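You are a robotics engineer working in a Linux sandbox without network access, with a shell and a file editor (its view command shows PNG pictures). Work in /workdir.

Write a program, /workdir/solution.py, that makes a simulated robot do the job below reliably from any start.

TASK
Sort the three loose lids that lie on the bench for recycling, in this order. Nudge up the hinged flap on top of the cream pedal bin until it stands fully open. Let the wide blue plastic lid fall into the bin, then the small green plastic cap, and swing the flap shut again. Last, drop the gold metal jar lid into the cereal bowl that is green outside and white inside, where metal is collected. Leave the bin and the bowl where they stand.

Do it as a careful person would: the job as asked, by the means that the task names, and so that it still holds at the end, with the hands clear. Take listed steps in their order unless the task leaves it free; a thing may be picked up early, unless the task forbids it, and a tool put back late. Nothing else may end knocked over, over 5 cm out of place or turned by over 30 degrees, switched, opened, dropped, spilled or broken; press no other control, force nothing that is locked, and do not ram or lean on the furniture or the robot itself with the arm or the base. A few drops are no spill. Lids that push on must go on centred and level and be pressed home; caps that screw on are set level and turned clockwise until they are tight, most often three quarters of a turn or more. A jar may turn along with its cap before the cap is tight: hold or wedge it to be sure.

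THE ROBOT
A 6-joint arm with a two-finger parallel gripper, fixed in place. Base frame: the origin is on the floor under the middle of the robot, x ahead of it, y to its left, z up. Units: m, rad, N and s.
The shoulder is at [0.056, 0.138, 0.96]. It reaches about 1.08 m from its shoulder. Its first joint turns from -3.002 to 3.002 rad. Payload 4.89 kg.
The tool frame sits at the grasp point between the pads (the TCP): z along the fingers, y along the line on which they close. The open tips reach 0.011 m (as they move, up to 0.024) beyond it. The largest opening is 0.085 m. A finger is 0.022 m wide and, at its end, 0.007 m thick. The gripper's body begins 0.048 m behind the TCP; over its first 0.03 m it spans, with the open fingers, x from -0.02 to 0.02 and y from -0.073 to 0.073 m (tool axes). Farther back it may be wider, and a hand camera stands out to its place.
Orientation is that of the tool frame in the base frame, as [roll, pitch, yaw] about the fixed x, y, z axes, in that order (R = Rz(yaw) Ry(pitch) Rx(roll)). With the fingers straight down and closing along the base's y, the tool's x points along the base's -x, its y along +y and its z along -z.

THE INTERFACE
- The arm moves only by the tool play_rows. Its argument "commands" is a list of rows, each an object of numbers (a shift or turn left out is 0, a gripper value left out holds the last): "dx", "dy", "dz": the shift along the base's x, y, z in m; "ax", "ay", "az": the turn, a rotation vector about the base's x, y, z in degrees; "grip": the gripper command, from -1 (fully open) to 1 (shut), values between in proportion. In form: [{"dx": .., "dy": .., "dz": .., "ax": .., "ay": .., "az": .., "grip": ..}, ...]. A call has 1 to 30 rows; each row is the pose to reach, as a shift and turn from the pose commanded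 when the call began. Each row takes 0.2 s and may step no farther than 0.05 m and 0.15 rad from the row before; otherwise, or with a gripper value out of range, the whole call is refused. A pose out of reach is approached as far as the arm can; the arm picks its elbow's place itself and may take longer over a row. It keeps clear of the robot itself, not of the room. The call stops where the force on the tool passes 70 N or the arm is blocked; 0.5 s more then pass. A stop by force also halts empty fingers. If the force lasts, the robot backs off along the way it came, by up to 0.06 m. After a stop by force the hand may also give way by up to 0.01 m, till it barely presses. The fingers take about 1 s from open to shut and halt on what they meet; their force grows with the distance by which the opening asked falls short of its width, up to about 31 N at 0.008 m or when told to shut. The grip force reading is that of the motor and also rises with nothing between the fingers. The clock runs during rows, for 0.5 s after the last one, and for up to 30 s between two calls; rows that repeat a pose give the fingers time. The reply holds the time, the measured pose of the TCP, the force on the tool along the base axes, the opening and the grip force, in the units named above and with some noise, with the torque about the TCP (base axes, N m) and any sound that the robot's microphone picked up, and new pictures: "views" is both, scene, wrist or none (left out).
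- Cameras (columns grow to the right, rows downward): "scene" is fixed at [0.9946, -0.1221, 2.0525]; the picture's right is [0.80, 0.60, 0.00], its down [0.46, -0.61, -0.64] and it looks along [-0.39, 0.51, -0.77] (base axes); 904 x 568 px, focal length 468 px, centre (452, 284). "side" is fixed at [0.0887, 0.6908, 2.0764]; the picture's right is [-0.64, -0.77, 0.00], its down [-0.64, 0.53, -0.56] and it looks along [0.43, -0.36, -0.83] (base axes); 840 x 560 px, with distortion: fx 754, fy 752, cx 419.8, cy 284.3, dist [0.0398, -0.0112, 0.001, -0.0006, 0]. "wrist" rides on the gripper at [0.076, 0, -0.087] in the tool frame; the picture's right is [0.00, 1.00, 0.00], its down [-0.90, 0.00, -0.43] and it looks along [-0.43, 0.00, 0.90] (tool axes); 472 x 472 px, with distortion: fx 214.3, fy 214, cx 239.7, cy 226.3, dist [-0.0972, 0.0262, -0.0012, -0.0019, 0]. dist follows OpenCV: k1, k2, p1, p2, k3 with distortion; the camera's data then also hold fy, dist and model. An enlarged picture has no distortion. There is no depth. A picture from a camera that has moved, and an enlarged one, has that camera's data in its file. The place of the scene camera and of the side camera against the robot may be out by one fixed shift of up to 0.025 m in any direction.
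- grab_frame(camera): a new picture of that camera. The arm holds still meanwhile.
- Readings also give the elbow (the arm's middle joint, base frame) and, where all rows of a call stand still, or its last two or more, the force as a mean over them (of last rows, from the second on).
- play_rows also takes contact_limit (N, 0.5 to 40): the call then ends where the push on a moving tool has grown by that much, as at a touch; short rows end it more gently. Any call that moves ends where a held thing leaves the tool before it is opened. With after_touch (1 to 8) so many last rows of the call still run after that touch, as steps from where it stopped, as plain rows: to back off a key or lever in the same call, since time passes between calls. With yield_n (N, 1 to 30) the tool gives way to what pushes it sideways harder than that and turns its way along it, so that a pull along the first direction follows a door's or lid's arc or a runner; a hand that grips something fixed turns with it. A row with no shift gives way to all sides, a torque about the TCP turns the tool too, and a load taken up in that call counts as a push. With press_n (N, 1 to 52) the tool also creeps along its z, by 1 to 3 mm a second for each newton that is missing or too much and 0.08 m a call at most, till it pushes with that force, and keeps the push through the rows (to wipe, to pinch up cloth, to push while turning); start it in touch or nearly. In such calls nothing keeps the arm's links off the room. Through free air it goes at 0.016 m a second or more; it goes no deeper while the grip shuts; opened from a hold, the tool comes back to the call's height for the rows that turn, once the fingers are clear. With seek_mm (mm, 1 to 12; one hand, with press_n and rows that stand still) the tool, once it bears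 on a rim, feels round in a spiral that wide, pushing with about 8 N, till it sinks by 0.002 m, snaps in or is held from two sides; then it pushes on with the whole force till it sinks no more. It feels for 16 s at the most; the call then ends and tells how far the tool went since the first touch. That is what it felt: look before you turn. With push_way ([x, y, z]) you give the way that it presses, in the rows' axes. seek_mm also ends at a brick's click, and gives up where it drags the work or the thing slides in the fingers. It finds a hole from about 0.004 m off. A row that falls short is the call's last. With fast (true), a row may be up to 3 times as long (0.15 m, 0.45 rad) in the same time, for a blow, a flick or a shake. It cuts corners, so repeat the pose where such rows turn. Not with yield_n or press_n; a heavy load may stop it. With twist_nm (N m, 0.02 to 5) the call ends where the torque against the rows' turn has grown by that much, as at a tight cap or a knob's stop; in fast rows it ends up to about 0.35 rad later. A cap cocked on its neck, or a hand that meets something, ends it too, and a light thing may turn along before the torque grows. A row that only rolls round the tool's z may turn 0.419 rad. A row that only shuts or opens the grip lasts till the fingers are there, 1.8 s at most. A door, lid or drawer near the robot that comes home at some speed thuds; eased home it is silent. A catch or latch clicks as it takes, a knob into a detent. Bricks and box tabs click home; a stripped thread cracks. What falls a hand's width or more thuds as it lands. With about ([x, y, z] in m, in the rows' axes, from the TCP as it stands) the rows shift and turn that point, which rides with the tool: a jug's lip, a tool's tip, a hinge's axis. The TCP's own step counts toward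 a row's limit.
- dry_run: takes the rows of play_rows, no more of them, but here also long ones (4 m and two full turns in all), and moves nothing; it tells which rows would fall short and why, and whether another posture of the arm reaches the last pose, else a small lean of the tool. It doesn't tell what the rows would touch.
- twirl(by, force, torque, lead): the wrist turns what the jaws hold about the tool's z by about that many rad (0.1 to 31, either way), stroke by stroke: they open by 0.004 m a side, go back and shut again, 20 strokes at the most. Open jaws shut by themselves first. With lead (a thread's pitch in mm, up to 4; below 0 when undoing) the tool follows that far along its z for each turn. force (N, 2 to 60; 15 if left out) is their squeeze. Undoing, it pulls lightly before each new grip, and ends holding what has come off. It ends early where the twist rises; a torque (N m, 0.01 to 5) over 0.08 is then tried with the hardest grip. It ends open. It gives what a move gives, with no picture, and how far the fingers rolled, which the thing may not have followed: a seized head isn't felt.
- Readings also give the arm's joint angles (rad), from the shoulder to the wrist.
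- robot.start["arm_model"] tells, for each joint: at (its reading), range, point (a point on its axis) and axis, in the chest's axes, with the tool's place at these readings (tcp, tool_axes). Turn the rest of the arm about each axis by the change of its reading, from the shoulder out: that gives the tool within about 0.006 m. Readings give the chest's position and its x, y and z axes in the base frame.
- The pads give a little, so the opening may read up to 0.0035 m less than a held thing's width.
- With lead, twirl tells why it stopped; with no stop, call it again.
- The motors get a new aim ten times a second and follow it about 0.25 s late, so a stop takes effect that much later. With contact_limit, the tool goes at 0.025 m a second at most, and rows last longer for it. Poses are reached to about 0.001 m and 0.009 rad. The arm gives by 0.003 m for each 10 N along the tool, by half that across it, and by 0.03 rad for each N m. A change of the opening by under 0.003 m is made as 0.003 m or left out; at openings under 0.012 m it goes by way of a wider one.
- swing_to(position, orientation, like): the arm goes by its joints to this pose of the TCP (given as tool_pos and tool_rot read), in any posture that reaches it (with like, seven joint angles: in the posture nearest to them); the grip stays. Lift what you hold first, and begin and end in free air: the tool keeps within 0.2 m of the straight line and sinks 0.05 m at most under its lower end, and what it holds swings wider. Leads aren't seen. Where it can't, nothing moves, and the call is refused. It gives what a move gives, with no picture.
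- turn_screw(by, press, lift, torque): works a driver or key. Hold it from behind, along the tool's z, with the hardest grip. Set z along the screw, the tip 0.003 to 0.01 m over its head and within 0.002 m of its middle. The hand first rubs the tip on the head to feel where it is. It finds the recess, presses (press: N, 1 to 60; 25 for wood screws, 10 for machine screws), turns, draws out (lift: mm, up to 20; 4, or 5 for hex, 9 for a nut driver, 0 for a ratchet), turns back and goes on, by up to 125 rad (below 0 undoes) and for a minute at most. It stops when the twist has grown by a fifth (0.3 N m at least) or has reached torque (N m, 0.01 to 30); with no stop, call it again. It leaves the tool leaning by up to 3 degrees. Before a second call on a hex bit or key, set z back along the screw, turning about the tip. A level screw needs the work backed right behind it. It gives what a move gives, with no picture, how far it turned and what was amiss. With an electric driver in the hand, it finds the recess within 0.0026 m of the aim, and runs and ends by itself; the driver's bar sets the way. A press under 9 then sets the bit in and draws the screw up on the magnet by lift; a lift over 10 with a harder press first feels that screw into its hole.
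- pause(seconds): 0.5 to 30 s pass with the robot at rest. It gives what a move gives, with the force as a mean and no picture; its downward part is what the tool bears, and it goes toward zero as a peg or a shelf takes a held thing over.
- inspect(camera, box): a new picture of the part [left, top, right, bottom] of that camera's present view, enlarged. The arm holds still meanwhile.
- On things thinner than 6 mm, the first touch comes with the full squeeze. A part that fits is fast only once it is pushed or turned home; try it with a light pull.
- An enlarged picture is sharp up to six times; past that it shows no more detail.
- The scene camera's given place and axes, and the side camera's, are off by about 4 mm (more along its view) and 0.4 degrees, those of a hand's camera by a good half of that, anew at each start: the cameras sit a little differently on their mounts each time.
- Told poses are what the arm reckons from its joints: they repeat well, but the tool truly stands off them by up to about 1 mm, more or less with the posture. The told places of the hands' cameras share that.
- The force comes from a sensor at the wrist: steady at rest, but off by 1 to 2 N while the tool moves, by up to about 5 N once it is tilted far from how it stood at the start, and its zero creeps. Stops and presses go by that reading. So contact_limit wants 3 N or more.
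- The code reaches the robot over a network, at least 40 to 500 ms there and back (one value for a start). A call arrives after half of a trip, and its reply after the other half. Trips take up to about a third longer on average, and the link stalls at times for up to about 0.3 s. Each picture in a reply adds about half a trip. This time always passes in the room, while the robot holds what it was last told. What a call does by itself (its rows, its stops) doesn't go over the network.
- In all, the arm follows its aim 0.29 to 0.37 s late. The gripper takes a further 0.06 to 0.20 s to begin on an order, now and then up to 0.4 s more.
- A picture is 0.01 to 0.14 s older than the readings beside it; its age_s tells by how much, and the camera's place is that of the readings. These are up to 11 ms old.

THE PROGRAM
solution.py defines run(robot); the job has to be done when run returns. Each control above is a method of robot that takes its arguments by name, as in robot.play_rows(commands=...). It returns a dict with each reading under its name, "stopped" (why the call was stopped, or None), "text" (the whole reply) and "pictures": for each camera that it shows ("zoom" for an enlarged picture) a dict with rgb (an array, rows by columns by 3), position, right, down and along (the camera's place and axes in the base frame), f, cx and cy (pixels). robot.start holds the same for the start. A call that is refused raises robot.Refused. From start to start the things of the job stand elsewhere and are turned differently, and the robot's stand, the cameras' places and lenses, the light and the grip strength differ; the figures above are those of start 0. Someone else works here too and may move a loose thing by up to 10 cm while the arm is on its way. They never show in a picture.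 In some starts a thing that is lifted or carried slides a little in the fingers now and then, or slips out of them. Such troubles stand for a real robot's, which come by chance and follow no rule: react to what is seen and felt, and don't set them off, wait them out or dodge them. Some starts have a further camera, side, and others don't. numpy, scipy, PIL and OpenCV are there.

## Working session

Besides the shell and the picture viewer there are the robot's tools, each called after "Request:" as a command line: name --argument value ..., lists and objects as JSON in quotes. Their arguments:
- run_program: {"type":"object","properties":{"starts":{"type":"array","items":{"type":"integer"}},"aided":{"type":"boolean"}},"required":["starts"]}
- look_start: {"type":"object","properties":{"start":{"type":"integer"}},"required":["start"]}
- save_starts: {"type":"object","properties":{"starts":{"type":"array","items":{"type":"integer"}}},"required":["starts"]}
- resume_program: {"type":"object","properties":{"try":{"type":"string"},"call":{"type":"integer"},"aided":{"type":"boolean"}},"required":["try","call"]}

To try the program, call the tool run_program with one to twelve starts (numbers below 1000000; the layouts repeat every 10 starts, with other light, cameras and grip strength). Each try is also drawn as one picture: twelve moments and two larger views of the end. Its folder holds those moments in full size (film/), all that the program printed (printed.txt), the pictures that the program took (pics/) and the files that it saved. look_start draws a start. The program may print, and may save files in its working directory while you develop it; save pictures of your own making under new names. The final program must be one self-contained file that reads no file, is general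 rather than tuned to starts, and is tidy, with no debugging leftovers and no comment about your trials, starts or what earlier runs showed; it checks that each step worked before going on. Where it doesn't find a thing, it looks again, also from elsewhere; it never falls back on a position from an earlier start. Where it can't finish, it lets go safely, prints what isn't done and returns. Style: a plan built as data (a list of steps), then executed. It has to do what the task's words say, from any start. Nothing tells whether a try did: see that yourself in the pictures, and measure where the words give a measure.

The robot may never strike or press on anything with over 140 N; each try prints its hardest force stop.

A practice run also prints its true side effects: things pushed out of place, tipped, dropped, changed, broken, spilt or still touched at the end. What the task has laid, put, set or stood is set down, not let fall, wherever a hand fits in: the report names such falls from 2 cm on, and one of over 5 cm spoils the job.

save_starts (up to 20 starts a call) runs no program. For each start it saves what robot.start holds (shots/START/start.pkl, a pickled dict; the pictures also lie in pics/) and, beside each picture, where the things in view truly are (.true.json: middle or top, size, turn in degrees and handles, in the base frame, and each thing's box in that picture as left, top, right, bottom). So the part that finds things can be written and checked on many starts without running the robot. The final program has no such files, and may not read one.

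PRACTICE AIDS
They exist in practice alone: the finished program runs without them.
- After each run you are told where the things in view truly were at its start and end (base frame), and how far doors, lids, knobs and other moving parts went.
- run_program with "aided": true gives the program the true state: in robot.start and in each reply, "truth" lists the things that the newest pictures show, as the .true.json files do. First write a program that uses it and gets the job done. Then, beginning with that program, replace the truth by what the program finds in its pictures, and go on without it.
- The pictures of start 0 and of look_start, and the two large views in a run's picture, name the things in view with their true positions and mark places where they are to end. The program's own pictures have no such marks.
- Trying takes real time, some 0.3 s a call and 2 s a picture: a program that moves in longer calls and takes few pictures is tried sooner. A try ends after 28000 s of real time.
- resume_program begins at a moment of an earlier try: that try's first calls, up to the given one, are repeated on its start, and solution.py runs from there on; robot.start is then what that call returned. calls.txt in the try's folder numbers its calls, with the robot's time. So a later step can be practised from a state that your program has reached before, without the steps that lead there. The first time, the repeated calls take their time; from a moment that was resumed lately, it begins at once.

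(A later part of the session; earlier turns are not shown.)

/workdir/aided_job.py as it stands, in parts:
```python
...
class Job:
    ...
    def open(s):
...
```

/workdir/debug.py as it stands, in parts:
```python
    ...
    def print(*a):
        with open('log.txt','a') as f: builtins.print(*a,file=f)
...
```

View /workdir/v/a.png

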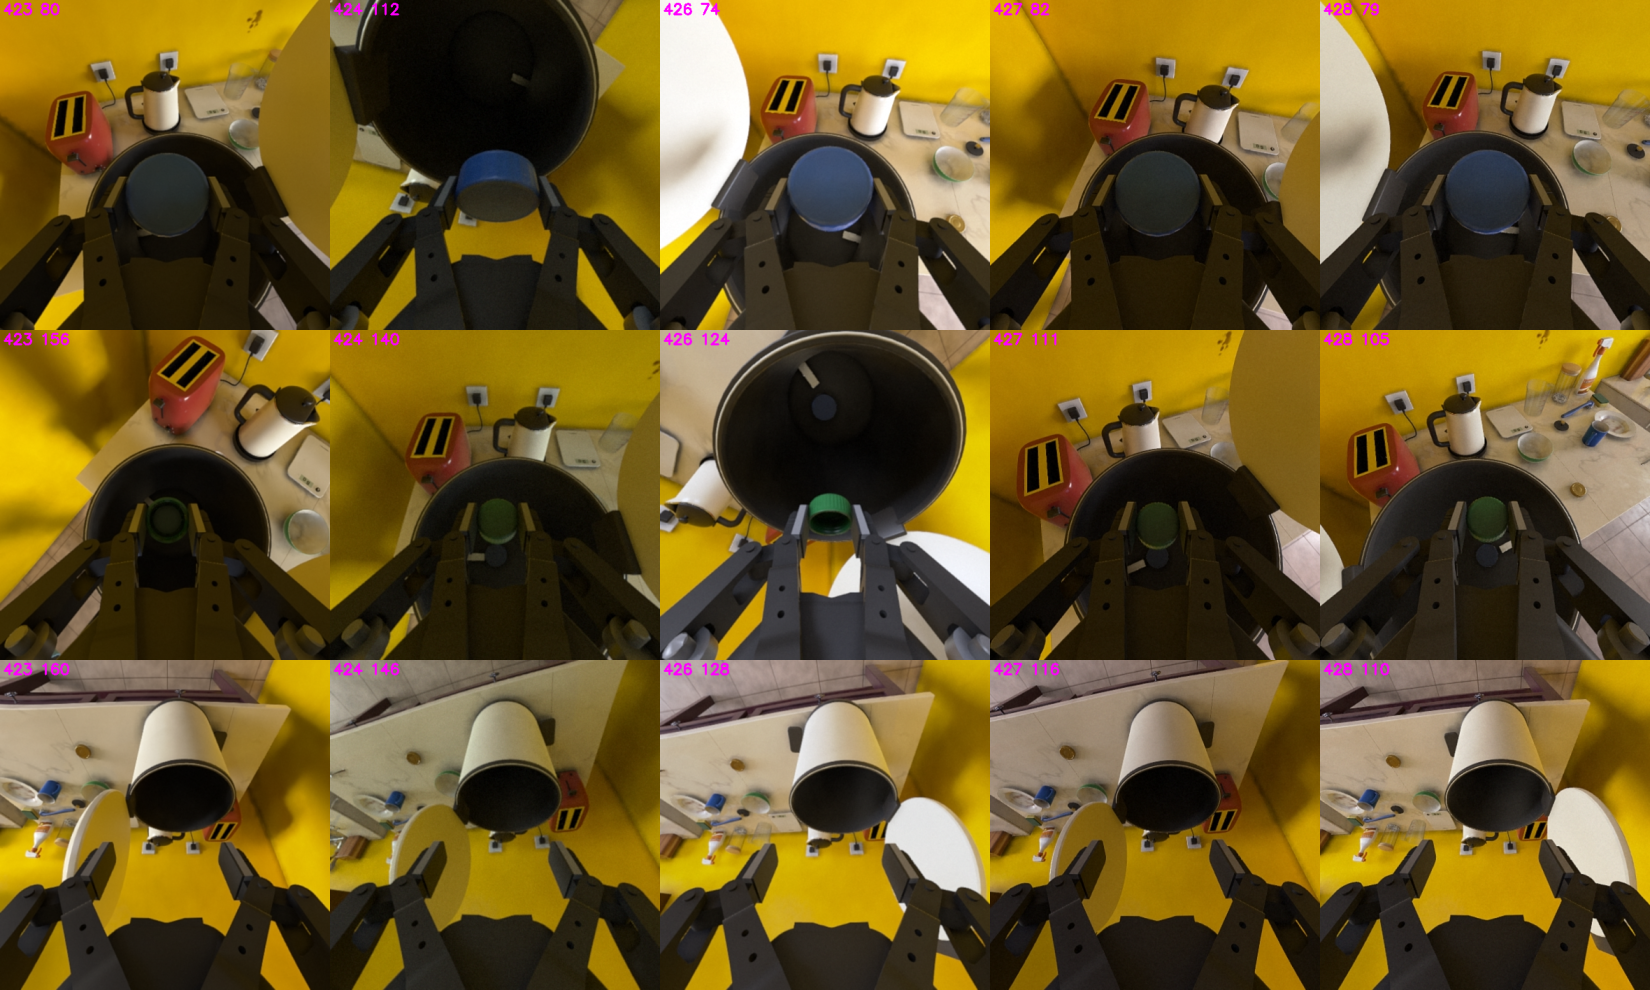

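Request:
run_program --starts '[530,531,532,533,534,535,536,537,538,539]' --aided false

```text
start 530: the program ran to its end; ended at 274 s after 136 calls; force stops 0; side effects: none; picture: runs/036_start530/film.png
truly, at the start (base frame, m): pedal bin lid middle [0.48, 0.482, 1.263], turned to -0.0 degrees (shut 0.0, open 94.0); lid middle [0.834, 0.127, 0.913], turned -45.0 degrees; pedal bin middle [0.481, 0.481, 1.072], turned -135.0 degrees; lid middle [0.665, 0.24, 0.909], turned -45.0 degrees; lid middle [0.764, 0.198, 0.907], turned -45.0 degrees; cereal bowl middle [0.938, 0.351, 0.934], turned 68.0 degrees
truly, at the end (base frame, m): pedal bin lid middle [0.481, 0.482, 1.263], turned to -0.0 degrees (shut 0.0, open 94.0); pedal bin middle [0.481, 0.481, 1.072], turned -135.0 degrees; lid middle [0.94, 0.351, 0.915], turned -37.0 degrees; cereal bowl middle [0.938, 0.351, 0.934], turned 68.0 degrees; kitchen scale tare button middle [1.032, 0.473, 0.919], slid to -0.0 (shut 0.0, open 0.002); mug middle [1.054, 0.163, 0.947], turned 155.0 degrees; sink stopper middle [1.124, 0.304, 0.917], turned -45.0 degrees; kettle lid middle [0.823, 0.704, 1.115], turned to -0.0 degrees (shut 0.0, open 82.0); kitchen scale middle [1.054, 0.573, 0.909], turned -45.0 degrees; measuring jug middle [1.209, 0.46, 0.972], turned -45.0 degrees; kettle middle [0.804, 0.724, 1.014], turned 135.0 degrees
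truly, parts that move: pedal bin lid turns from 0 (shut) to 94 (open) degrees: -0 at the start, -0 to 94 on the way, -0 at the end; kitchen scale tare button slides from 0 (shut) to 2 (open) mm: -0 at the start, -0 to -0 on the way, -0 at the end; kettle lid turns from 0 (shut) to 82 (open) degrees: -0 at the start, -0 to -0 on the way, -0 at the end; pedal turns from 0 (shut) to 6 (open) degrees: -0 at the start, -0 to -0 on the way, -0 at the end; toaster browning dial turns from 0 (shut) to 250 (open) degrees: 100 at the start, 100 to 100 on the way, 100 at the end; toaster cancel button slides from 0 (shut) to 2 (open) mm: -0 at the start, -0 to -0 on the way, -0 at the end; toaster lever slides from 0 (shut) to 76 (open) mm: -0 at the start, -0 to -0 on the way, -0 at the end; cutlery drawer slides from 0 (shut) to 380 (open) mm: 0.1 at the start, 0.1 to 0.1 on the way, 0.1 at the end
All steps are done.

start 531: the program ran to its end; ended at 361 s after 152 calls; force stops 0; side effects: none; picture: runs/036_start531/film.png
truly, at the start (base frame, m): pedal bin lid middle [0.623, -0.268, 1.263], turned to -0.0 degrees (shut 0.0, open 94.0); lid middle [0.269, -0.622, 0.913], turned -135.0 degrees; pedal bin middle [0.622, -0.269, 1.072], turned 135.0 degrees; lid middle [0.382, -0.453, 0.909], turned -135.0 degrees; lid middle [0.339, -0.552, 0.907], turned -135.0 degrees; cereal bowl middle [0.61, -0.578, 0.934], turned 126.0 degrees; pedal middle [0.728, -0.163, 0.939], turned to -0.0 degrees (shut 0.0, open 6.0)
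truly, at the end (base frame, m): pedal bin lid middle [0.623, -0.268, 1.263], turned to -0.0 degrees (shut 0.0, open 94.0); pedal bin middle [0.622, -0.269, 1.072], turned 135.0 degrees; lid middle [0.611, -0.581, 0.915], turned -110.0 degrees; cereal bowl middle [0.61, -0.578, 0.934], turned 126.0 degrees; kettle lid middle [0.845, -0.611, 1.115], turned to -0.0 degrees (shut 0.0, open 82.0); kitchen scale tare button middle [0.614, -0.82, 0.919], slid to -0.0 (shut 0.0, open 0.002); mug middle [0.721, -0.41, 0.947], turned -165.0 degrees; kettle middle [0.865, -0.591, 1.014], turned 45.0 degrees; kitchen scale middle [0.714, -0.841, 0.909], turned -135.0 degrees; kettle base middle [0.843, -0.614, 0.911], turned 45.0 degrees; sink stopper middle [0.445, -0.912, 0.917], turned -135.0 degrees; mug middle [0.304, -0.841, 0.947], turned 65.0 degrees; measuring jug middle [0.601, -0.997, 0.972], turned -135.0 degrees; kettle base plug middle [0.925, -0.826, 1.06], turned -135.0 degrees
truly, parts that move: pedal bin lid turns from 0 (shut) to 94 (open) degrees: -0 at the start, -0 to 94 on the way, -0 at the end; pedal turns from 0 (shut) to 6 (open) degrees: -0 at the start, -0 to -0 on the way, -0 at the end; kettle lid turns from 0 (shut) to 82 (open) degrees: -0 at the start, -0 to -0 on the way, -0 at the end; kitchen scale tare button slides from 0 (shut) to 2 (open) mm: -0 at the start, -0 to -0 on the way, -0 at the end; towel drawer slides from 0 (shut) to 380 (open) mm: 0 at the start, 0 to 0 on the way, 0 at the end; toaster browning dial turns from 0 (shut) to 250 (open) degrees: 100 at the start, 100 to 100 on the way, 100 at the end; toaster cancel button slides from 0 (shut) to 2 (open) mm: -0 at the start, -0 to -0 on the way, -0 at the end; toaster lever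 slides from 0 (shut) to 76 (open) mm: -0 at the start, -0 to -0 on the way, -0 at the end
Trying to let the green cap fall into the bin: the green cap did not come up with the hand.
All steps are done.

start 532: the program ran to its end; ended at 320 s after 133 calls; force stops 0; side effects: none; picture: runs/036_start532/film.png
truly, at the start (base frame, m): pedal bin lid middle [0.515, 0.517, 1.263], turned to -0.0 degrees (shut 0.0, open 94.0); lid middle [0.87, 0.163, 0.913], turned -45.0 degrees; pedal bin middle [0.516, 0.516, 1.072], turned -135.0 degrees; lid middle [0.7, 0.276, 0.909], turned -45.0 degrees; lid middle [0.799, 0.233, 0.907], turned -45.0 degrees; cereal bowl middle [0.873, 0.416, 0.934], turned 59.0 degrees
truly, at the end (base frame, m): pedal bin lid middle [0.515, 0.517, 1.263], turned to -0.0 degrees (shut 0.0, open 94.0); pedal bin middle [0.516, 0.516, 1.072], turned -135.0 degrees; lid middle [0.877, 0.418, 0.915], turned -33.0 degrees; cereal bowl middle [0.873, 0.416, 0.934], turned 59.0 degrees; mug middle [1.089, 0.198, 0.947], turned 155.0 degrees; kitchen scale tare button middle [1.067, 0.508, 0.919], slid to -0.0 (shut 0.0, open 0.002); sink stopper middle [1.16, 0.339, 0.917], turned -45.0 degrees; mug middle [0.658, 0.615, 0.947], turned -75.0 degrees; kettle lid middle [0.858, 0.739, 1.115], turned to -0.0 degrees (shut 0.0, open 82.0); kitchen scale middle [1.089, 0.608, 0.909], turned -45.0 degrees
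truly, parts that move: pedal bin lid turns from 0 (shut) to 94 (open) degrees: -0 at the start, -0 to 94 on the way, -0 at the end; kettle lid turns from 0 (shut) to 82 (open) degrees: -0 at the start, -0 to -0 on the way, -0 at the end; kitchen scale tare button slides from 0 (shut) to 2 (open) mm: -0 at the start, -0 to -0 on the way, -0 at the end; pedal turns from 0 (shut) to 6 (open) degrees: -0 at the start, -0 to -0 on the way, -0 at the end; toaster browning dial turns from 0 (shut) to 250 (open) degrees: 100 at the start, 100 to 100 on the way, 100 at the end; toaster cancel button slides from 0 (shut) to 2 (open) mm: -0 at the start, -0 to -0 on the way, -0 at the end; toaster lever slides from 0 (shut) to 76 (open) mm: -0 at the start, -0 to -0 on the way, -0 at the end; cutlery drawer slides from 0 (shut) to 380 (open) mm: 0.1 at the start, 0.1 to 0.1 on the way, 0.1 at the end
All steps are done.

start 533: the program ran to its end; ended at 401 s after 211 calls; force stops 0; side effects: cooking oil bottle/cap on the floor; picture: runs/036_start533/film.png
truly, at the start (base frame, m): pedal bin lid middle [0.674, 0.132, 1.263], turned to -0.0 degrees (shut 0.0, open 94.0); lid middle [0.73, -0.35, 0.913], turned -90.0 degrees; pedal bin middle [0.674, 0.131, 1.072], turned 176.0 degrees; lid middle [0.69, -0.15, 0.909], turned -90.0 degrees; lid middle [0.73, -0.25, 0.907], turned -90.0 degrees; cereal bowl middle [0.927, -0.249, 0.934], turned 66.0 degrees; pedal middle [0.684, 0.281, 0.939], turned to -0.0 degrees (shut 0.0, open 6.0)
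truly, at the end (base frame, m): pedal bin lid middle [0.664, -0.017, 1.374], turned to 94.0 degrees (shut 0.0, open 94.0); pedal bin middle [0.674, 0.131, 1.072], turned 176.0 degrees; lid middle [0.73, -0.25, 0.907], turned -90.0 degrees; cereal bowl middle [0.927, -0.249, 0.934], turned 66.0 degrees; teaspoon middle [0.7, -0.7, 0.907], turned -90.0 degrees
truly, parts that move: pedal bin lid turns from 0 (shut) to 94 (open) degrees: -0 at the start, -0 to 94 on the way, 94 at the end; pedal turns from 0 (shut) to 6 (open) degrees: -0 at the start, -0 to -0 on the way, -0 at the end; kitchen scale tare button slides from 0 (shut) to 2 (open) mm: -0 at the start, -0 to -0 on the way, -0 at the end; kettle lid turns from 0 (shut) to 82 (open) degrees: -0 at the start, -0 to -0 on the way, -0 at the end; toaster browning dial turns from 0 (shut) to 250 (open) degrees: 100 at the start, 100 to 100 on the way, 100 at the end; toaster cancel button slides from 0 (shut) to 2 (open) mm: -0 at the start, -0 to -0 on the way, -0 at the end; towel drawer slides from 0 (shut) to 380 (open) mm: 0 at the start, 0 to 0 on the way, 0 at the end
Trying to let the green cap fall into the bin: the green cap did not come up with the hand.
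Trying to let the green cap fall into the bin: the green cap did not come up with the hand.
Trying to let the green cap fall into the bin: the green cap did not come up with the hand.
Trying to let the green cap fall into the bin: the green cap is nowhere to be seen.
Trying to let the green cap fall into the bin: the green cap is nowhere to be seen.
Trying to let the green cap fall into the bin: the green cap is nowhere to be seen.
Trying to let the green cap fall into the bin: the green cap is nowhere to be seen.
Trying to let the green cap fall into the bin: the green cap is nowhere to be seen.
Not done: let the green cap fall into the bin; shut the flap; drop the gold lid into the bowl.

start 534: the program ran to its end; ended at 309 s after 136 calls; force stops 0; side effects: none; picture: runs/036_start534/film.png
truly, at the start (base frame, m): pedal bin lid middle [0.515, 0.446, 1.263], turned to -0.0 degrees (shut 0.0, open 94.0); lid middle [0.87, 0.092, 0.913], turned -45.0 degrees; pedal bin middle [0.516, 0.445, 1.072], turned -135.0 degrees; lid middle [0.7, 0.205, 0.909], turned -45.0 degrees; lid middle [0.799, 0.163, 0.907], turned -45.0 degrees; cereal bowl middle [0.81, 0.347, 0.934], turned -143.0 degrees
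truly, at the end (base frame, m): pedal bin lid middle [0.515, 0.446, 1.263], turned to -0.0 degrees (shut 0.0, open 94.0); pedal bin middle [0.516, 0.445, 1.072], turned -135.0 degrees; lid middle [0.814, 0.348, 0.917], turned -32.0 degrees; cereal bowl middle [0.81, 0.347, 0.934], turned -143.0 degrees; kitchen scale tare button middle [1.067, 0.438, 0.919], slid to -0.0 (shut 0.0, open 0.002); mug middle [1.089, 0.127, 0.947], turned 155.0 degrees; kettle lid middle [0.858, 0.668, 1.115], turned to -0.0 degrees (shut 0.0, open 82.0); mug middle [0.658, 0.544, 0.947], turned -75.0 degrees; sink stopper middle [1.16, 0.269, 0.917], turned -45.0 degrees; kitchen scale middle [1.089, 0.537, 0.909], turned -45.0 degrees; kettle middle [0.839, 0.688, 1.014], turned 135.0 degrees
truly, parts that move: pedal bin lid turns from 0 (shut) to 94 (open) degrees: -0 at the start, -0 to 94 on the way, -0 at the end; kettle lid turns from 0 (shut) to 82 (open) degrees: -0 at the start, -0 to -0 on the way, -0 at the end; kitchen scale tare button slides from 0 (shut) to 2 (open) mm: -0 at the start, -0 to -0 on the way, -0 at the end; pedal turns from 0 (shut) to 6 (open) degrees: -0 at the start, -0 to -0 on the way, -0 at the end; towel drawer slides from 0 (shut) to 380 (open) mm: 0 at the start, 0 to 0 on the way, 0 at the end; toaster browning dial turns from 0 (shut) to 250 (open) degrees: 100 at the start, 100 to 100 on the way, 100 at the end; toaster cancel button slides from 0 (shut) to 2 (open) mm: -0 at the start, -0 to -0 on the way, -0 at the end; toaster lever slides from 0 (shut) to 76 (open) mm: -0 at the start, -0 to -0 on the way, -0 at the end
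All steps are done.

start 535: the program ran to its end; ended at 328 s after 152 calls; force stops 0; side effects: none; picture: runs/036_start535/film.png
truly, at the start (base frame, m): pedal bin lid middle [0.404, 0.533, 1.263], turned to -0.0 degrees (shut 0.0, open 94.0); lid middle [0.87, 0.163, 0.913], turned -45.0 degrees; pedal bin middle [0.405, 0.532, 1.072], turned -138.0 degrees; lid middle [0.7, 0.276, 0.909], turned -45.0 degrees; lid middle [0.799, 0.233, 0.907], turned -45.0 degrees; cereal bowl middle [0.81, 0.447, 0.934], turned 88.0 degrees
truly, at the end (base frame, m): pedal bin lid middle [0.404, 0.533, 1.263], turned to -0.0 degrees (shut 0.0, open 94.0); pedal bin middle [0.405, 0.532, 1.072], turned -138.0 degrees; lid middle [0.812, 0.448, 0.915], turned -30.0 degrees; cereal bowl middle [0.81, 0.447, 0.934], turned 88.0 degrees; mug middle [0.658, 0.615, 0.947], turned -75.0 degrees; kettle lid middle [0.858, 0.739, 1.115], turned to -0.0 degrees (shut 0.0, open 82.0); kitchen scale tare button middle [1.067, 0.508, 0.919], slid to -0.0 (shut 0.0, open 0.002); mug middle [1.089, 0.198, 0.947], turned 155.0 degrees
truly, parts that move: pedal bin lid turns from 0 (shut) to 94 (open) degrees: -0 at the start, -0 to 94 on the way, -0 at the end; kettle lid turns from 0 (shut) to 82 (open) degrees: -0 at the start, -0 to -0 on the way, -0 at the end; kitchen scale tare button slides from 0 (shut) to 2 (open) mm: -0 at the start, -0 to -0 on the way, -0 at the end; pedal turns from 0 (shut) to 6 (open) degrees: -0 at the start, -0 to -0 on the way, -0 at the end; toaster browning dial turns from 0 (shut) to 250 (open) degrees: 100 at the start, 100 to 100 on the way, 100 at the end; toaster cancel button slides from 0 (shut) to 2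 (open) mm: -0 at the start, -0 to -0 on the way, -0 at the end; kettle switch turns from 0 (shut) to 14 (open) degrees: 0 at the start, 0 to 0 on the way, 0 at the end
Trying to let the green cap fall into the bin: the green cap did not come up with the hand.
All steps are done.

start 536: the program ran to its end; ended at 277 s after 129 calls; force stops 0; side effects: none; picture: runs/036_start536/film.png
truly, at the start (base frame, m): pedal bin lid middle [0.672, 0.05, 1.263], turned to -0.0 degrees (shut 0.0, open 94.0); lid middle [0.73, -0.5, 0.913], turned -90.0 degrees; pedal bin middle [0.672, 0.051, 1.072], turned -10.0 degrees; lid middle [0.69, -0.3, 0.909], turned -90.0 degrees; lid middle [0.73, -0.4, 0.907], turned -90.0 degrees; cereal bowl middle [0.938, -0.405, 0.934], turned -43.0 degrees; pedal middle [0.646, -0.097, 0.939], turned to -0.0 degrees (shut 0.0, open 6.0)
truly, at the end (base frame, m): pedal bin lid middle [0.672, 0.05, 1.263], turned to -0.0 degrees (shut 0.0, open 94.0); pedal bin middle [0.672, 0.051, 1.072], turned -10.0 degrees; lid middle [0.941, -0.406, 0.915], turned -79.0 degrees; cereal bowl middle [0.938, -0.405, 0.934], turned -43.0 degrees; mug middle [0.91, -0.63, 0.947], turned 110.0 degrees; kitchen scale tare button middle [1.114, -0.395, 0.919], slid to -0.0 (shut 0.0, open 0.002); sink stopper middle [1.06, -0.58, 0.917], turned -90.0 degrees; measuring jug middle [1.23, -0.53, 0.972], turned -90.0 degrees; kitchen scale middle [1.2, -0.34, 0.909], turned -90.0 degrees; kettle lid middle [1.129, -0.085, 1.115], turned to -0.0 degrees (shut 0.0, open 82.0)
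truly, parts that move: pedal bin lid turns from 0 (shut) to 94 (open) degrees: -0 at the start, -0 to 94 on the way, -0 at the end; pedal turns from 0 (shut) to 6 (open) degrees: -0 at the start, -0 to -0 on the way, -0 at the end; kitchen scale tare button slides from 0 (shut) to 2 (open) mm: -0 at the start, -0 to -0 on the way, -0 at the end; kettle lid turns from 0 (shut) to 82 (open) degrees: -0 at the start, -0 to -0 on the way, -0 at the end; towel drawer slides from 0 (shut) to 380 (open) mm: 0 at the start, 0 to 0 on the way, 0 at the end
All steps are done.

start 537: the program ran to its end; ended at 278 s after 135 calls; force stops 0; side effects: none; picture: runs/036_start537/film.png
truly, at the start (base frame, m): pedal bin lid middle [0.48, 0.482, 1.263], turned to -0.0 degrees (shut 0.0, open 94.0); lid middle [0.834, 0.127, 0.913], turned -45.0 degrees; pedal bin middle [0.481, 0.481, 1.072], turned -135.0 degrees; lid middle [0.665, 0.24, 0.909], turned -45.0 degrees; lid middle [0.764, 0.198, 0.907], turned -45.0 degrees; cereal bowl middle [0.905, 0.362, 0.934], turned -122.0 degrees
truly, at the end (base frame, m): pedal bin lid middle [0.48, 0.482, 1.263], turned to -0.0 degrees (shut 0.0, open 94.0); pedal bin middle [0.481, 0.481, 1.072], turned -135.0 degrees; lid middle [0.908, 0.363, 0.915], turned -35.0 degrees; cereal bowl middle [0.905, 0.362, 0.934], turned -122.0 degrees; mug middle [1.054, 0.163, 0.947], turned 155.0 degrees; kitchen scale tare button middle [1.032, 0.473, 0.919], slid to -0.0 (shut 0.0, open 0.002); sink stopper middle [1.124, 0.304, 0.917], turned -45.0 degrees; kitchen scale middle [1.054, 0.573, 0.909], turned -45.0 degrees; measuring jug middle [1.209, 0.46, 0.972], turned -45.0 degrees; kettle lid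 middle [0.823, 0.704, 1.115], turned to -0.0 degrees (shut 0.0, open 82.0)
truly, parts that move: pedal bin lid turns from 0 (shut) to 94 (open) degrees: -0 at the start, -0 to 94 on the way, -0 at the end; kitchen scale tare button slides from 0 (shut) to 2 (open) mm: -0 at the start, -0 to -0 on the way, -0 at the end; kettle lid turns from 0 (shut) to 82 (open) degrees: -0 at the start, -0 to -0 on the way, -0 at the end; pedal turns from 0 (shut) to 6 (open) degrees: -0 at the start, -0 to -0 on the way, -0 at the end; toaster browning dial turns from 0 (shut) to 250 (open) degrees: 100 at the start, 100 to 100 on the way, 100 at the end; toaster cancel button slides from 0 (shut) to 2 (open) mm: -0 at the start, -0 to -0 on the way, -0 at the end; toaster lever slides from 0 (shut) to 76 (open) mm: -0 at the start, -0 to -0 on the way, -0 at the end; cutlery drawer slides from 0 (shut) to 380 (open) mm: 0.1 at the start, 0.1 to 0.1 on the way, 0.1 at the end
All steps are done.

start 538: the program ran to its end; ended at 255 s after 126 calls; force stops 0; side effects: none; picture: runs/036_start538/film.png
truly, at the start (base frame, m): pedal bin lid middle [0.438, 0.499, 1.263], turned to -0.0 degrees (shut 0.0, open 94.0); lid middle [0.87, 0.163, 0.913], turned -45.0 degrees; pedal bin middle [0.438, 0.5, 1.072], turned 47.0 degrees; lid middle [0.7, 0.276, 0.909], turned -45.0 degrees; lid middle [0.799, 0.233, 0.907], turned -45.0 degrees; cereal bowl middle [0.908, 0.447, 0.934], turned 86.0 degrees; pedal middle [0.547, 0.398, 0.939], turned to -0.0 degrees (shut 0.0, open 6.0)
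truly, at the end (base frame, m): pedal bin lid middle [0.438, 0.499, 1.263], turned to -0.0 degrees (shut 0.0, open 94.0); pedal bin middle [0.438, 0.5, 1.072], turned 47.0 degrees; lid middle [0.917, 0.451, 0.919], turned -31.0 degrees; cereal bowl middle [0.908, 0.447, 0.934], turned 86.0 degrees; kettle lid middle [0.858, 0.739, 1.115], turned to -0.0 degrees (shut 0.0, open 82.0); kitchen scale tare button middle [1.067, 0.508, 0.919], slid to -0.0 (shut 0.0, open 0.002); kettle middle [0.839, 0.759, 1.014], turned 135.0 degrees; mug middle [0.658, 0.615, 0.947], turned -75.0 degrees; kitchen scale middle [1.089, 0.608, 0.909], turned -45.0 degrees; kettle base middle [0.861, 0.737, 0.911], turned 135.0 degrees; sink stopper middle [1.16, 0.339, 0.917], turned -45.0 degrees; mug middle [1.089, 0.198, 0.947], turned 155.0 degrees; measuring jug middle [1.245, 0.495, 0.972], turned -45.0 degrees; kettle base plug middle [1.073, 0.819, 1.06], turned -45.0 degrees
truly, parts that move: pedal bin lid turns from 0 (shut) to 94 (open) degrees: -0 at the start, -0 to 94 on the way, -0 at the end; pedal turns from 0 (shut) to 6 (open) degrees: -0 at the start, -0 to -0 on the way, -0 at the end; kettle lid turns from 0 (shut) to 82 (open) degrees: -0 at the start, -0 to -0 on the way, -0 at the end; kitchen scale tare button slides from 0 (shut) to 2 (open) mm: -0 at the start, -0 to -0 on the way, -0 at the end; cutlery drawer slides from 0 (shut) to 380 (open) mm: 0.1 at the start, 0.1 to 0.1 on the way, 0.1 at the end; towel drawer slides from 0 (shut) to 380 (open) mm: 0 at the start, 0 to 0 on the way, 0 at the end; kettle switch turns from 0 (shut) to 14 (open) degrees: 0 at the start, 0 to 0 on the way, 0 at the end
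All steps are done.

start 539: the program ran to its end; ended at 358 s after 169 calls; force stops 0; side effects: none; picture: runs/036_start539/film.png
truly, at the start (base frame, m): pedal bin lid middle [0.445, 0.517, 1.263], turned to -0.0 degrees (shut 0.0, open 94.0); lid middle [0.799, 0.163, 0.913], turned -45.0 degrees; pedal bin middle [0.445, 0.516, 1.072], turned -135.0 degrees; lid middle [0.629, 0.276, 0.909], turned -45.0 degrees; lid middle [0.728, 0.233, 0.907], turned -45.0 degrees; cereal bowl middle [0.849, 0.438, 0.934], turned 42.0 degrees
truly, at the end (base frame, m): pedal bin lid middle [0.445, 0.517, 1.263], turned to -0.0 degrees (shut 0.0, open 94.0); pedal bin middle [0.445, 0.516, 1.072], turned -135.0 degrees; lid middle [0.853, 0.439, 0.915], turned -32.0 degrees; cereal bowl middle [0.849, 0.438, 0.934], turned 42.0 degrees; mug middle [1.018, 0.198, 0.947], turned 155.0 degrees; kitchen scale tare button middle [0.996, 0.508, 0.919], slid to -0.0 (shut 0.0, open 0.002); sink stopper middle [1.089, 0.339, 0.917], turned -45.0 degrees; kettle lid middle [0.788, 0.739, 1.115], turned to -0.0 degrees (shut 0.0, open 82.0); kitchen scale middle [1.018, 0.608, 0.909], turned -45.0 degrees; mug middle [0.587, 0.615, 0.947], turned -75.0 degrees; measuring jug middle [1.174, 0.495, 0.972], turned -45.0 degrees; kettle middle [0.768, 0.759, 1.014], turned 135.0 degrees
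truly, parts that move: pedal bin lid turns from 0 (shut) to 94 (open) degrees: -0 at the start, -0 to 94 on the way, -0 at the end; kettle lid turns from 0 (shut) to 82 (open) degrees: -0 at the start, -0 to -0 on the way, -0 at the end; kitchen scale tare button slides from 0 (shut) to 2 (open) mm: -0 at the start, -0 to -0 on the way, -0 at the end; pedal turns from 0 (shut) to 6 (open) degrees: -0 at the start, -0 to -0 on the way, -0 at the end; toaster browning dial turns from 0 (shut) to 250 (open) degrees: 100 at the start, 100 to 100 on the way, 100 at the end; toaster cancel button slides from 0 (shut) to 2 (open) mm: -0 at the start, -0 to -0 on the way, -0 at the end; toaster lever slides from 0 (shut) to 76 (open) mm: -0 at the start, -0 to -0 on the way, -0 at the end; cutlery drawer slides from 0 (shut) to 380 (open) mm: 0.1 at the start, 0.1 to 0.1 on the way, 0.1 at the end
Trying to let the green cap fall into the bin: the green cap did not come up with the hand.
Trying to let the green cap fall into the bin: the green cap did not come up with the hand.
All steps are done.
```

```bash
cd /workdir && cp solution.py solution_v6.py && cp -r src src_v6 && cat build.sh && ls src && cat src/9* src/7* 2>/dev/null | head -150; python3 - <<'E'
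import re
for s in (531,533,535,539):
    L=[l.split() for l in open(f'runs/036_start{s}/calls.txt')]
    t=[float(l[1]) for l in L]; n=[l[3] for l in L]
    d=[0]+[b-a for a,b in zip(t,t[1:])]
    for i in range(len(L)):
        if n[i]=='pause' and d[i]>2.2:
            print(s,'call',i+1,' '.join('%s:%.1f'%(n[j][:5],d[j]) for j in range(i-8,i+1)))
E
ls runs/036_start533/pics | grep png | tr '\n' ' '
```

```text
#!/bin/bash
cd /workdir; cat src/*.py > solution.py; [ -n "$1" ] && cat debug.py >> solution.py; [ "$1" = s ] && cat stress.py >> solution.py; python3 -c "import solution" && wc -l solution.py
00_head.py
10_geometry.py
20_room.py
30_hand.py
40_view.py
42_bin.py
44_lids.py
50_moves.py
52_grasp.py
54_scout.py
60_job.py
531 call 84 grab_:0.4 play_:1.4 play_:3.7 play_:2.7 play_:1.3 play_:1.8 play_:1.9 play_:6.9 pause:2.8
533 call 86 grab_:0.1 play_:1.2 play_:3.6 play_:3.3 play_:1.2 play_:1.6 play_:2.2 play_:5.3 pause:2.6
533 call 108 grab_:0.2 play_:1.1 play_:3.6 play_:3.3 play_:1.2 play_:1.7 play_:2.9 play_:3.2 pause:2.7
533 call 126 grab_:0.2 play_:1.1 play_:3.6 play_:2.6 play_:1.2 play_:1.6 play_:2.9 play_:3.2 pause:2.7
533 call 143 play_:3.0 grab_:0.2 play_:2.5 grab_:0.1 play_:4.0 grab_:0.2 play_:4.6 grab_:0.1 pause:2.8
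533 call 160 play_:3.0 grab_:0.2 play_:2.7 grab_:0.1 play_:4.0 grab_:0.2 play_:4.3 grab_:0.2 pause:2.8
533 call 177 play_:2.8 grab_:0.2 play_:2.5 grab_:0.1 play_:4.0 grab_:0.2 play_:4.5 grab_:0.2 pause:2.8
533 call 194 play_:2.6 grab_:0.2 play_:2.5 grab_:0.1 play_:4.0 grab_:0.2 play_:4.3 grab_:0.2 pause:2.8
533 call 211 play_:3.0 grab_:0.2 play_:2.7 grab_:0.2 play_:4.0 grab_:0.1 play_:4.4 grab_:0.2 pause:2.7
535 call 84 grab_:0.2 play_:1.0 play_:3.6 play_:2.8 play_:1.1 play_:1.6 play_:1.7 play_:6.6 pause:2.6
539 call 84 grab_:0.1 play_:1.0 play_:3.6 play_:2.2 play_:1.2 play_:1.6 play_:1.8 play_:6.1 pause:2.6
539 call 104 grab_:0.1 play_:1.1 play_:3.6 play_:2.1 play_:1.2 play_:1.6 play_:1.8 play_:6.0 pause:2.6
000_scene.png 000_side.png 000_wrist.png 003_scene.png 004_wrist.png 005_side.png 008_wrist.png 009_scene.png 010_wrist.png 011_side.png 014_wrist.png 017_wrist.png 021_wrist.png 052_wrist.png 054_scene.png 055_wrist.png 056_side.png 059_wrist.png 067_wrist.png 080_wrist.png 084_scene.png 085_wrist.png 086_side.png 090_wrist.png 098_wrist.png 113_wrist.png 115_wrist.png 117_wrist.png 125_wrist.png 138_wrist.png 140_wrist.png 146_wrist.png 159_wrist.png 160_scene.png 161_wrist.png 162_side.png 164_wrist.png 166_wrist.png 168_wrist.png 170_wrist.png 173_wrist.png 177_wrist.png 178_scene.png 179_wrist.png 180_side.png 182_wrist.png 184_wrist.png 186_wrist.png 188_wrist.png 191_wrist.png 195_wrist.png 196_scene.png 197_wrist.png 198_side.png 200_wrist.png 202_wrist.png 204_wrist.png 206_wrist.png 208_wrist.png 213_wrist.png 214_scene.png 215_wrist.png 216_side.png 218_wrist.png 220_wrist.png 222_wrist.png 224_wrist.png 226_wrist.png 231_wrist.png 232_scene.png 233_wrist.png 234_side.png 236_wrist.png 238_wrist.png 240_wrist.png 242_wrist.png 244_wrist.png 
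```

View /workdir/runs/036_start533/film.png

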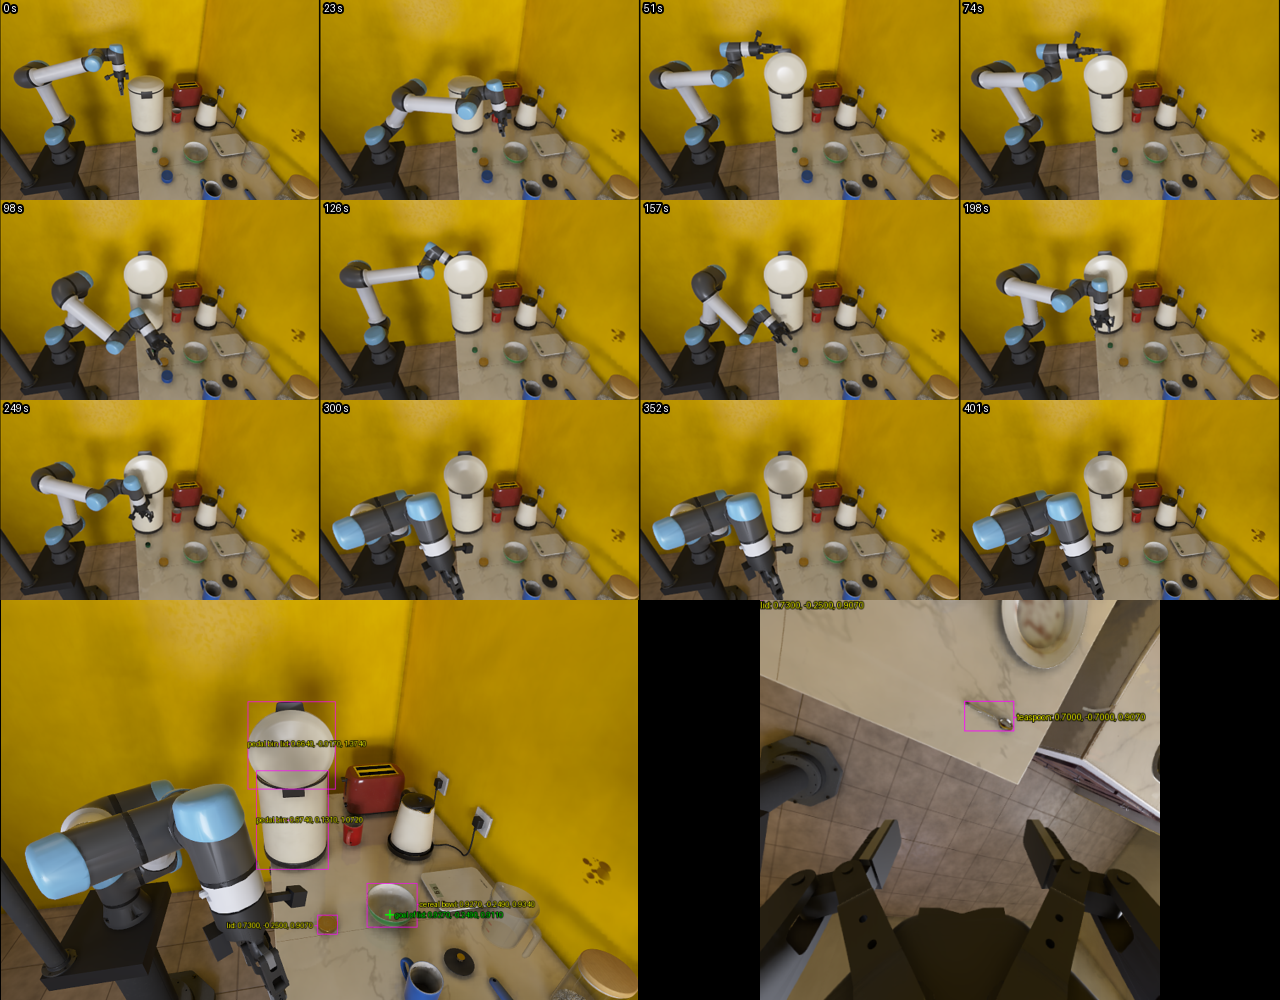

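```bash
cd /workdir && diff solution_v5.py solution_v6.py; cat debug.py; cat stress.py | head -60
```

```text
819,820c819,847
< def choose_grasp(planner, lid, sighting, view, lean, failed):
<     """A grasp that keeps off the bin, the bowl and whatever else the view shows round the lid.
---
> class Clutter:
>     """What stands round a lid: all space that no view shows to have bare ground, or the lid, behind it."""
> 
>     WANTED_GAP = 0.012
> 
>     def __init__(self, lid, sighting, views):
>         self.bench, self.distance_maps = views[0].bench, []
>         for view in views:
>             outline = sighting.place + 1.15 * (lid_outline(view, lid, sighting.place, sighting.axis) - sighting.place)
>             corners = cv2.convexHull(view.project(outline).round().astype(np.int32))
>             clear = cv2.medianBlur(cv2.fillConvexPoly(view.tints["bare"].astype(np.uint8), corners, 1), 5)
>             self.distance_maps.append((view, cv2.distanceTransform(clear, cv2.DIST_L2, 5) / view.focal[0]))
> 
>     def distance(self, points):
>         return np.max([view.at(points, image) * ((points - view.eye) @ view.axes[2])
>                        for view, image in self.distance_maps], 0)
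> 
>     def met_by(self, centres, radii):
>         """How much of it the balls may meet. A single view tells no heights: its things are taken to be low."""
>         count, distance = len(self.distance_maps), self.distance(centres)
>         if count == 1:
>             distance = np.maximum(distance, self.distance(centres * [1, 1, 0] + UP * self.bench))
>         nearness = np.maximum(1 - distance / (radii + self.WANTED_GAP), 0)
>         lowness = np.exp(-np.maximum(centres[..., 2] - radii - self.bench, 0) / (0.04 * count))
>         return 0.3 * count ** 2 * dot(nearness, lowness)
> 
> 
> def choose_grasp(planner, lid, sighting, clutter, lean, failed):
>     """A grasp that keeps off the bin, the bowl and the clutter round the lid.
825,828d851
<     clutter = 1 - view.tints["bare"]
<     outline = sighting.place + 1.15 * (lid_outline(view, lid, sighting.place, sighting.axis) - sighting.place)
<     cv2.fillConvexPoly(clutter, cv2.convexHull(view.project(outline).round().astype(np.int32)), 0)
<     around = level(np.arange(8) * np.pi / 4)
845c868,869
<         body, gap = slice(Arm.FINGER_BALLS, None), room.gaps(centres, radii, -1.0).min()
---
>         body, carried = slice(Arm.FINGER_BALLS, None), centres[2:, :2].mean(1)
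>         gap = min(room.gaps(centres, radii, -1.0).min(), room.gaps(carried, 0.4 * lid.diameter, -1.0).min())
849,854c873,874
<         centres, radii = centres[0, :Arm.HAND_BALLS], radii[:Arm.HAND_BALLS]
<         lowness = np.exp(-np.maximum(centres[:, 2] - radii - room.bench, 0) / 0.04)
<         girths = centres[:, None] + radii[:, None, None] * around
<         beneath = girths * [1, 1, 0] + UP * room.bench
<         in_the_way = np.minimum(view.at(girths, clutter), view.at(beneath, clutter)).mean(-1)
<         return in_the_way @ lowness + 100 * max(0.012 - gap, 0) + abs(q[0, 5]) / 40
---
>         in_the_way = clutter.met_by(centres[:3, :Arm.HAND_BALLS], radii[:Arm.HAND_BALLS]).max()
>         return in_the_way + 100 * max(0.012 - gap, 0) + abs(q[0, 5]) / 40
895,897c915,920
<     def look_at(self, target, distance, slants=(0, 12, 24, 36, 48)):
<         """A view of the target that the bin doesn't block, slanted from straight down by the first slant possible."""
<         outward = self.arm.outward(target)
---
>     def look_at(self, target, distance, slants=(0, 12, 24, 36, 48), asides=(0, 45, -45, 90, -90)):
>         """A view of the target, clear of the bin and if possible of the bowl, at the first slant that will do."""
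>         room, outward = self.room, self.arm.outward(target)
>         sights = [leaning(turn(UP, aside) @ outward, slant)[:, 2] for slant in slants for aside in asides]
>         if room.bowl is not None and not room.in_bowl(target):
>             sights.sort(key=lambda s: flat_distance(target + s * BOWL_HEIGHT / s[2], room.bowl) < BOWL_RADIUS + 0.025)
900,902c923,924
<             for slant, aside in itertools.product(slants, (0, 45, -45, 90, -90)):
<                 sight = leaning(turn(UP, aside) @ outward, slant)[:, 2]
<                 if self.room.to_bin(target - np.outer(np.linspace(0.3, 1, 12), sight * distance)).min() > 0.01:
---
>             for sight in sights:
>                 if room.to_bin(target - np.outer(np.linspace(0.3, 1, 12), sight * distance)).min() > 0.01:
909a932,936
>     def look_from_sides(self, target):
>         """Slanted views of the target from the left and from the right, as far as they can be had."""
>         views = (self.look_at(target, 0.35, (28, 36, 20, 45), side * np.array([90, 65, 40])) for side in (1, -1))
>         return [view for view in views if view]
> 
1018a1046
>         self.reached_for = set()
1098,1099c1126,1133
<         """Comes down to the lid, looks again from close by, and takes it if it still lies as it did."""
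<         hand = self.hand
---
>         """Comes down to the lid, looks again from close by, and takes it if it still lies as it did.
> 
>         A lid that was missed or dropped may lie among other things, so these are first seen from the sides too.
>         """
>         hand, views = self.hand, [view]
>         if lid in self.reached_for:
>             views += self.scout.look_from_sides(sighting.place)
>         self.reached_for.add(lid)
1102c1136,1137
<                 self.grasp = grasp = choose_grasp(self.planner, lid, sighting, view, lean, self.failed_grasps)
---
>                 clutter = Clutter(lid, sighting, views)
>                 self.grasp = grasp = choose_grasp(self.planner, lid, sighting, clutter, lean, self.failed_grasps)
1181c1216
<         if bowl.score < 0.27 or flat_distance(bowl.place, room.bowl) > 0.015:
---
>         if bowl.score < 0.27 or flat_distance(bowl.place, room.bowl) > 0.015:  # moved, or hidden by the lid
1183c1218,1220
<             raise Trouble("the bowl was not under the hand")
---
>             if flat_distance(room.bowl, above[0]) > 0.015:
>                 raise Trouble("the bowl has been moved")
>             hand.travel(above)
1217c1254
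< TRIES = 6
---
> TRIES = 8


# ---- dev only
def _dbg():
    import builtins
    def print(*a):
        with open('log.txt','a') as f: builtins.print(*a,file=f)
    def both(*a):
        print(*a); builtins.print(*a)
    globals()['print']=both; globals()['LOG']=print
    T=lambda j:'%6.1f'%j.reply['time_s']
    r3=lambda v:np.round(np.asarray(v,float),3).tolist()
    g=globals()
    def wrap(name,fmt):
        f=g[name]
        def w(*a,**k):
            out=f(*a,**k); print('     ',name,fmt(out,*a)); return out
        g[name]=w
    ss=lambda o,*a:' '.join('%s %.2f%s'%(r3(s.place),s.score,'E%d'%np.degrees(bearing(s.axis)) if s.on_edge else '') for s in sorted(o,key=lambda s:-s.score)[:3] if s.score>.15)+' eye%s'%np.round(a[0].eye,2).tolist()
    wrap('spot_bin',ss); wrap('spot_bowl',ss); wrap('spot_lid',ss)
    wrap('spot_front',lambda o,*a:'%.1f'%np.degrees(o.yaw))
    wrap('spot_shut_tab',lambda o,*a:'%s %.2f'%(r3(o[0]),o[1])); wrap('spot_open_tab',lambda o,*a:'%.1f %.2f'%o)
    wrap('choose_fork',lambda o,*a:r3(o[1:])); wrap('choose_grasp',lambda o,*a:'%s w%.3f cl%.0f tilt%d'%(r3(o.place),o.width,np.degrees(o.closing),o.tilt))
    f0=Job.feel_for_stop
    def ffs(s,*a):
        o=f0(s,*a); print('      stop',o); return o
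    Job.feel_for_stop=ffs
    n0=Hand.note
    def note(s,r):
        n0(s,r)
        ex=[l for l in r['text'].split('\n') if l.startswith('heard')]
        if r['stopped'] or ex: print(T(s),r['tool_pos'],'F',r['force'],'w',r['width'],(r['stopped'] or '')[:60],ex)
    Hand.note=note
    s0=Hand.set_opening
    def so(s,o):
        s0(s,o)
        if abs(s.opening-o)>.003: print(T(s),'grip',r3(s.pos),s.opening)
    Hand.set_opening=so
    m0=g['mouth_darkness']
    def md(v,f):
        o=m0(v,f)
        if np.ndim(o)==0: print('      mouth %.2f'%o)
        return o
    g['mouth_darkness']=md
_dbg()


_run=run
TRIES=16
def run(robot):
    import builtins
    rng=np.random.default_rng(int(abs(robot.start['tool_pos'][1])*1e4)+int(robot.start['pictures']['scene']['rgb'][::7,::7].sum())%9973)
    S=dict(job=None,k=None,lid=None,n={},truth={},res=[],pending=None)
    i0=Job.__init__
    def init(s,r): i0(s,r); S['job']=s
    Job.__init__=init
    c0=Job.close_on
    def close_on(s,lid,*a):
        c0(s,lid,*a); S['lid']=lid; n=S['n'][lid]=S['n'].get(lid,0)+1
        if S['pending']: S['res'][-1]+=' ok'; S['pending']=None
        S['k']=int(rng.integers(8,32 if lid is GOLD_LID else 52)) if n<=SLIPS else None
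    Job.close_on=close_on
    class R:
        start=robot.start; Refused=robot.Refused
        def pause(s,**k): return robot.pause(**k)
        def grab_frame(s,camera):
            rep=robot.grab_frame(camera=camera)
            for t in rep['truth']:
                if t['name']=='lid' and S['pending'] and abs(S['pending'].diameter-max(t['size']))<.002 and '->' not in S['res'][-1]:
                    S['res'][-1]+=' -> %s t%s'%(np.round(t['centre'],2).tolist(),t.get('tilt')); LOG('  TRUE',S['res'][-1])
            return rep
        def play_rows(s,commands,**k):
            h=S['job'].hand
            if h.load and S['k'] is not None and 'dx' in commands[0]:
                if S['k']>=len(commands): S['k']-=len(commands)
                else:
                    n=S['k']; S['k']=None; commands=[dict(c) for c in commands[:n+3]]
                    commands[n]['grip']=1-2*min(h.opening+.02,.085)/.085
                    rep=robot.play_rows(commands=commands,**k); rep['stopped']='the held thing left the tool'
                    S['pending']=S['lid']; S['res'].append('%s from %s'%(S['lid'].colour,np.round(h.pos+[commands[n][a] for a in('dx','dy','dz')],2).tolist())); LOG('SLIP',S['res'][-1])
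                    return rep
            return robot.play_rows(commands=commands,**k)
    def quiet(*a):
        LOG(*a)
        if not a[0].startswith('Trying'): builtins.print(*a)
        if 'taken to be inside' in a[0]: S['res'][-1]+=' inside'; S['pending']=None
        if 'nowhere' in a[0]:
            S['miss']=S.get('miss',0)+1
            if S['miss']>1: raise KeyboardInterrupt
    globals()['print']=quiet
    try: _run(R())
    except KeyboardInterrupt: pass
    for r in S['res']: LOG('RESULT',r)
    builtins.print(sum(' ok' in r for r in S['res']),'ok;',[r for r in S['res'] if ' ok' not in r])
SLIPS=2
```

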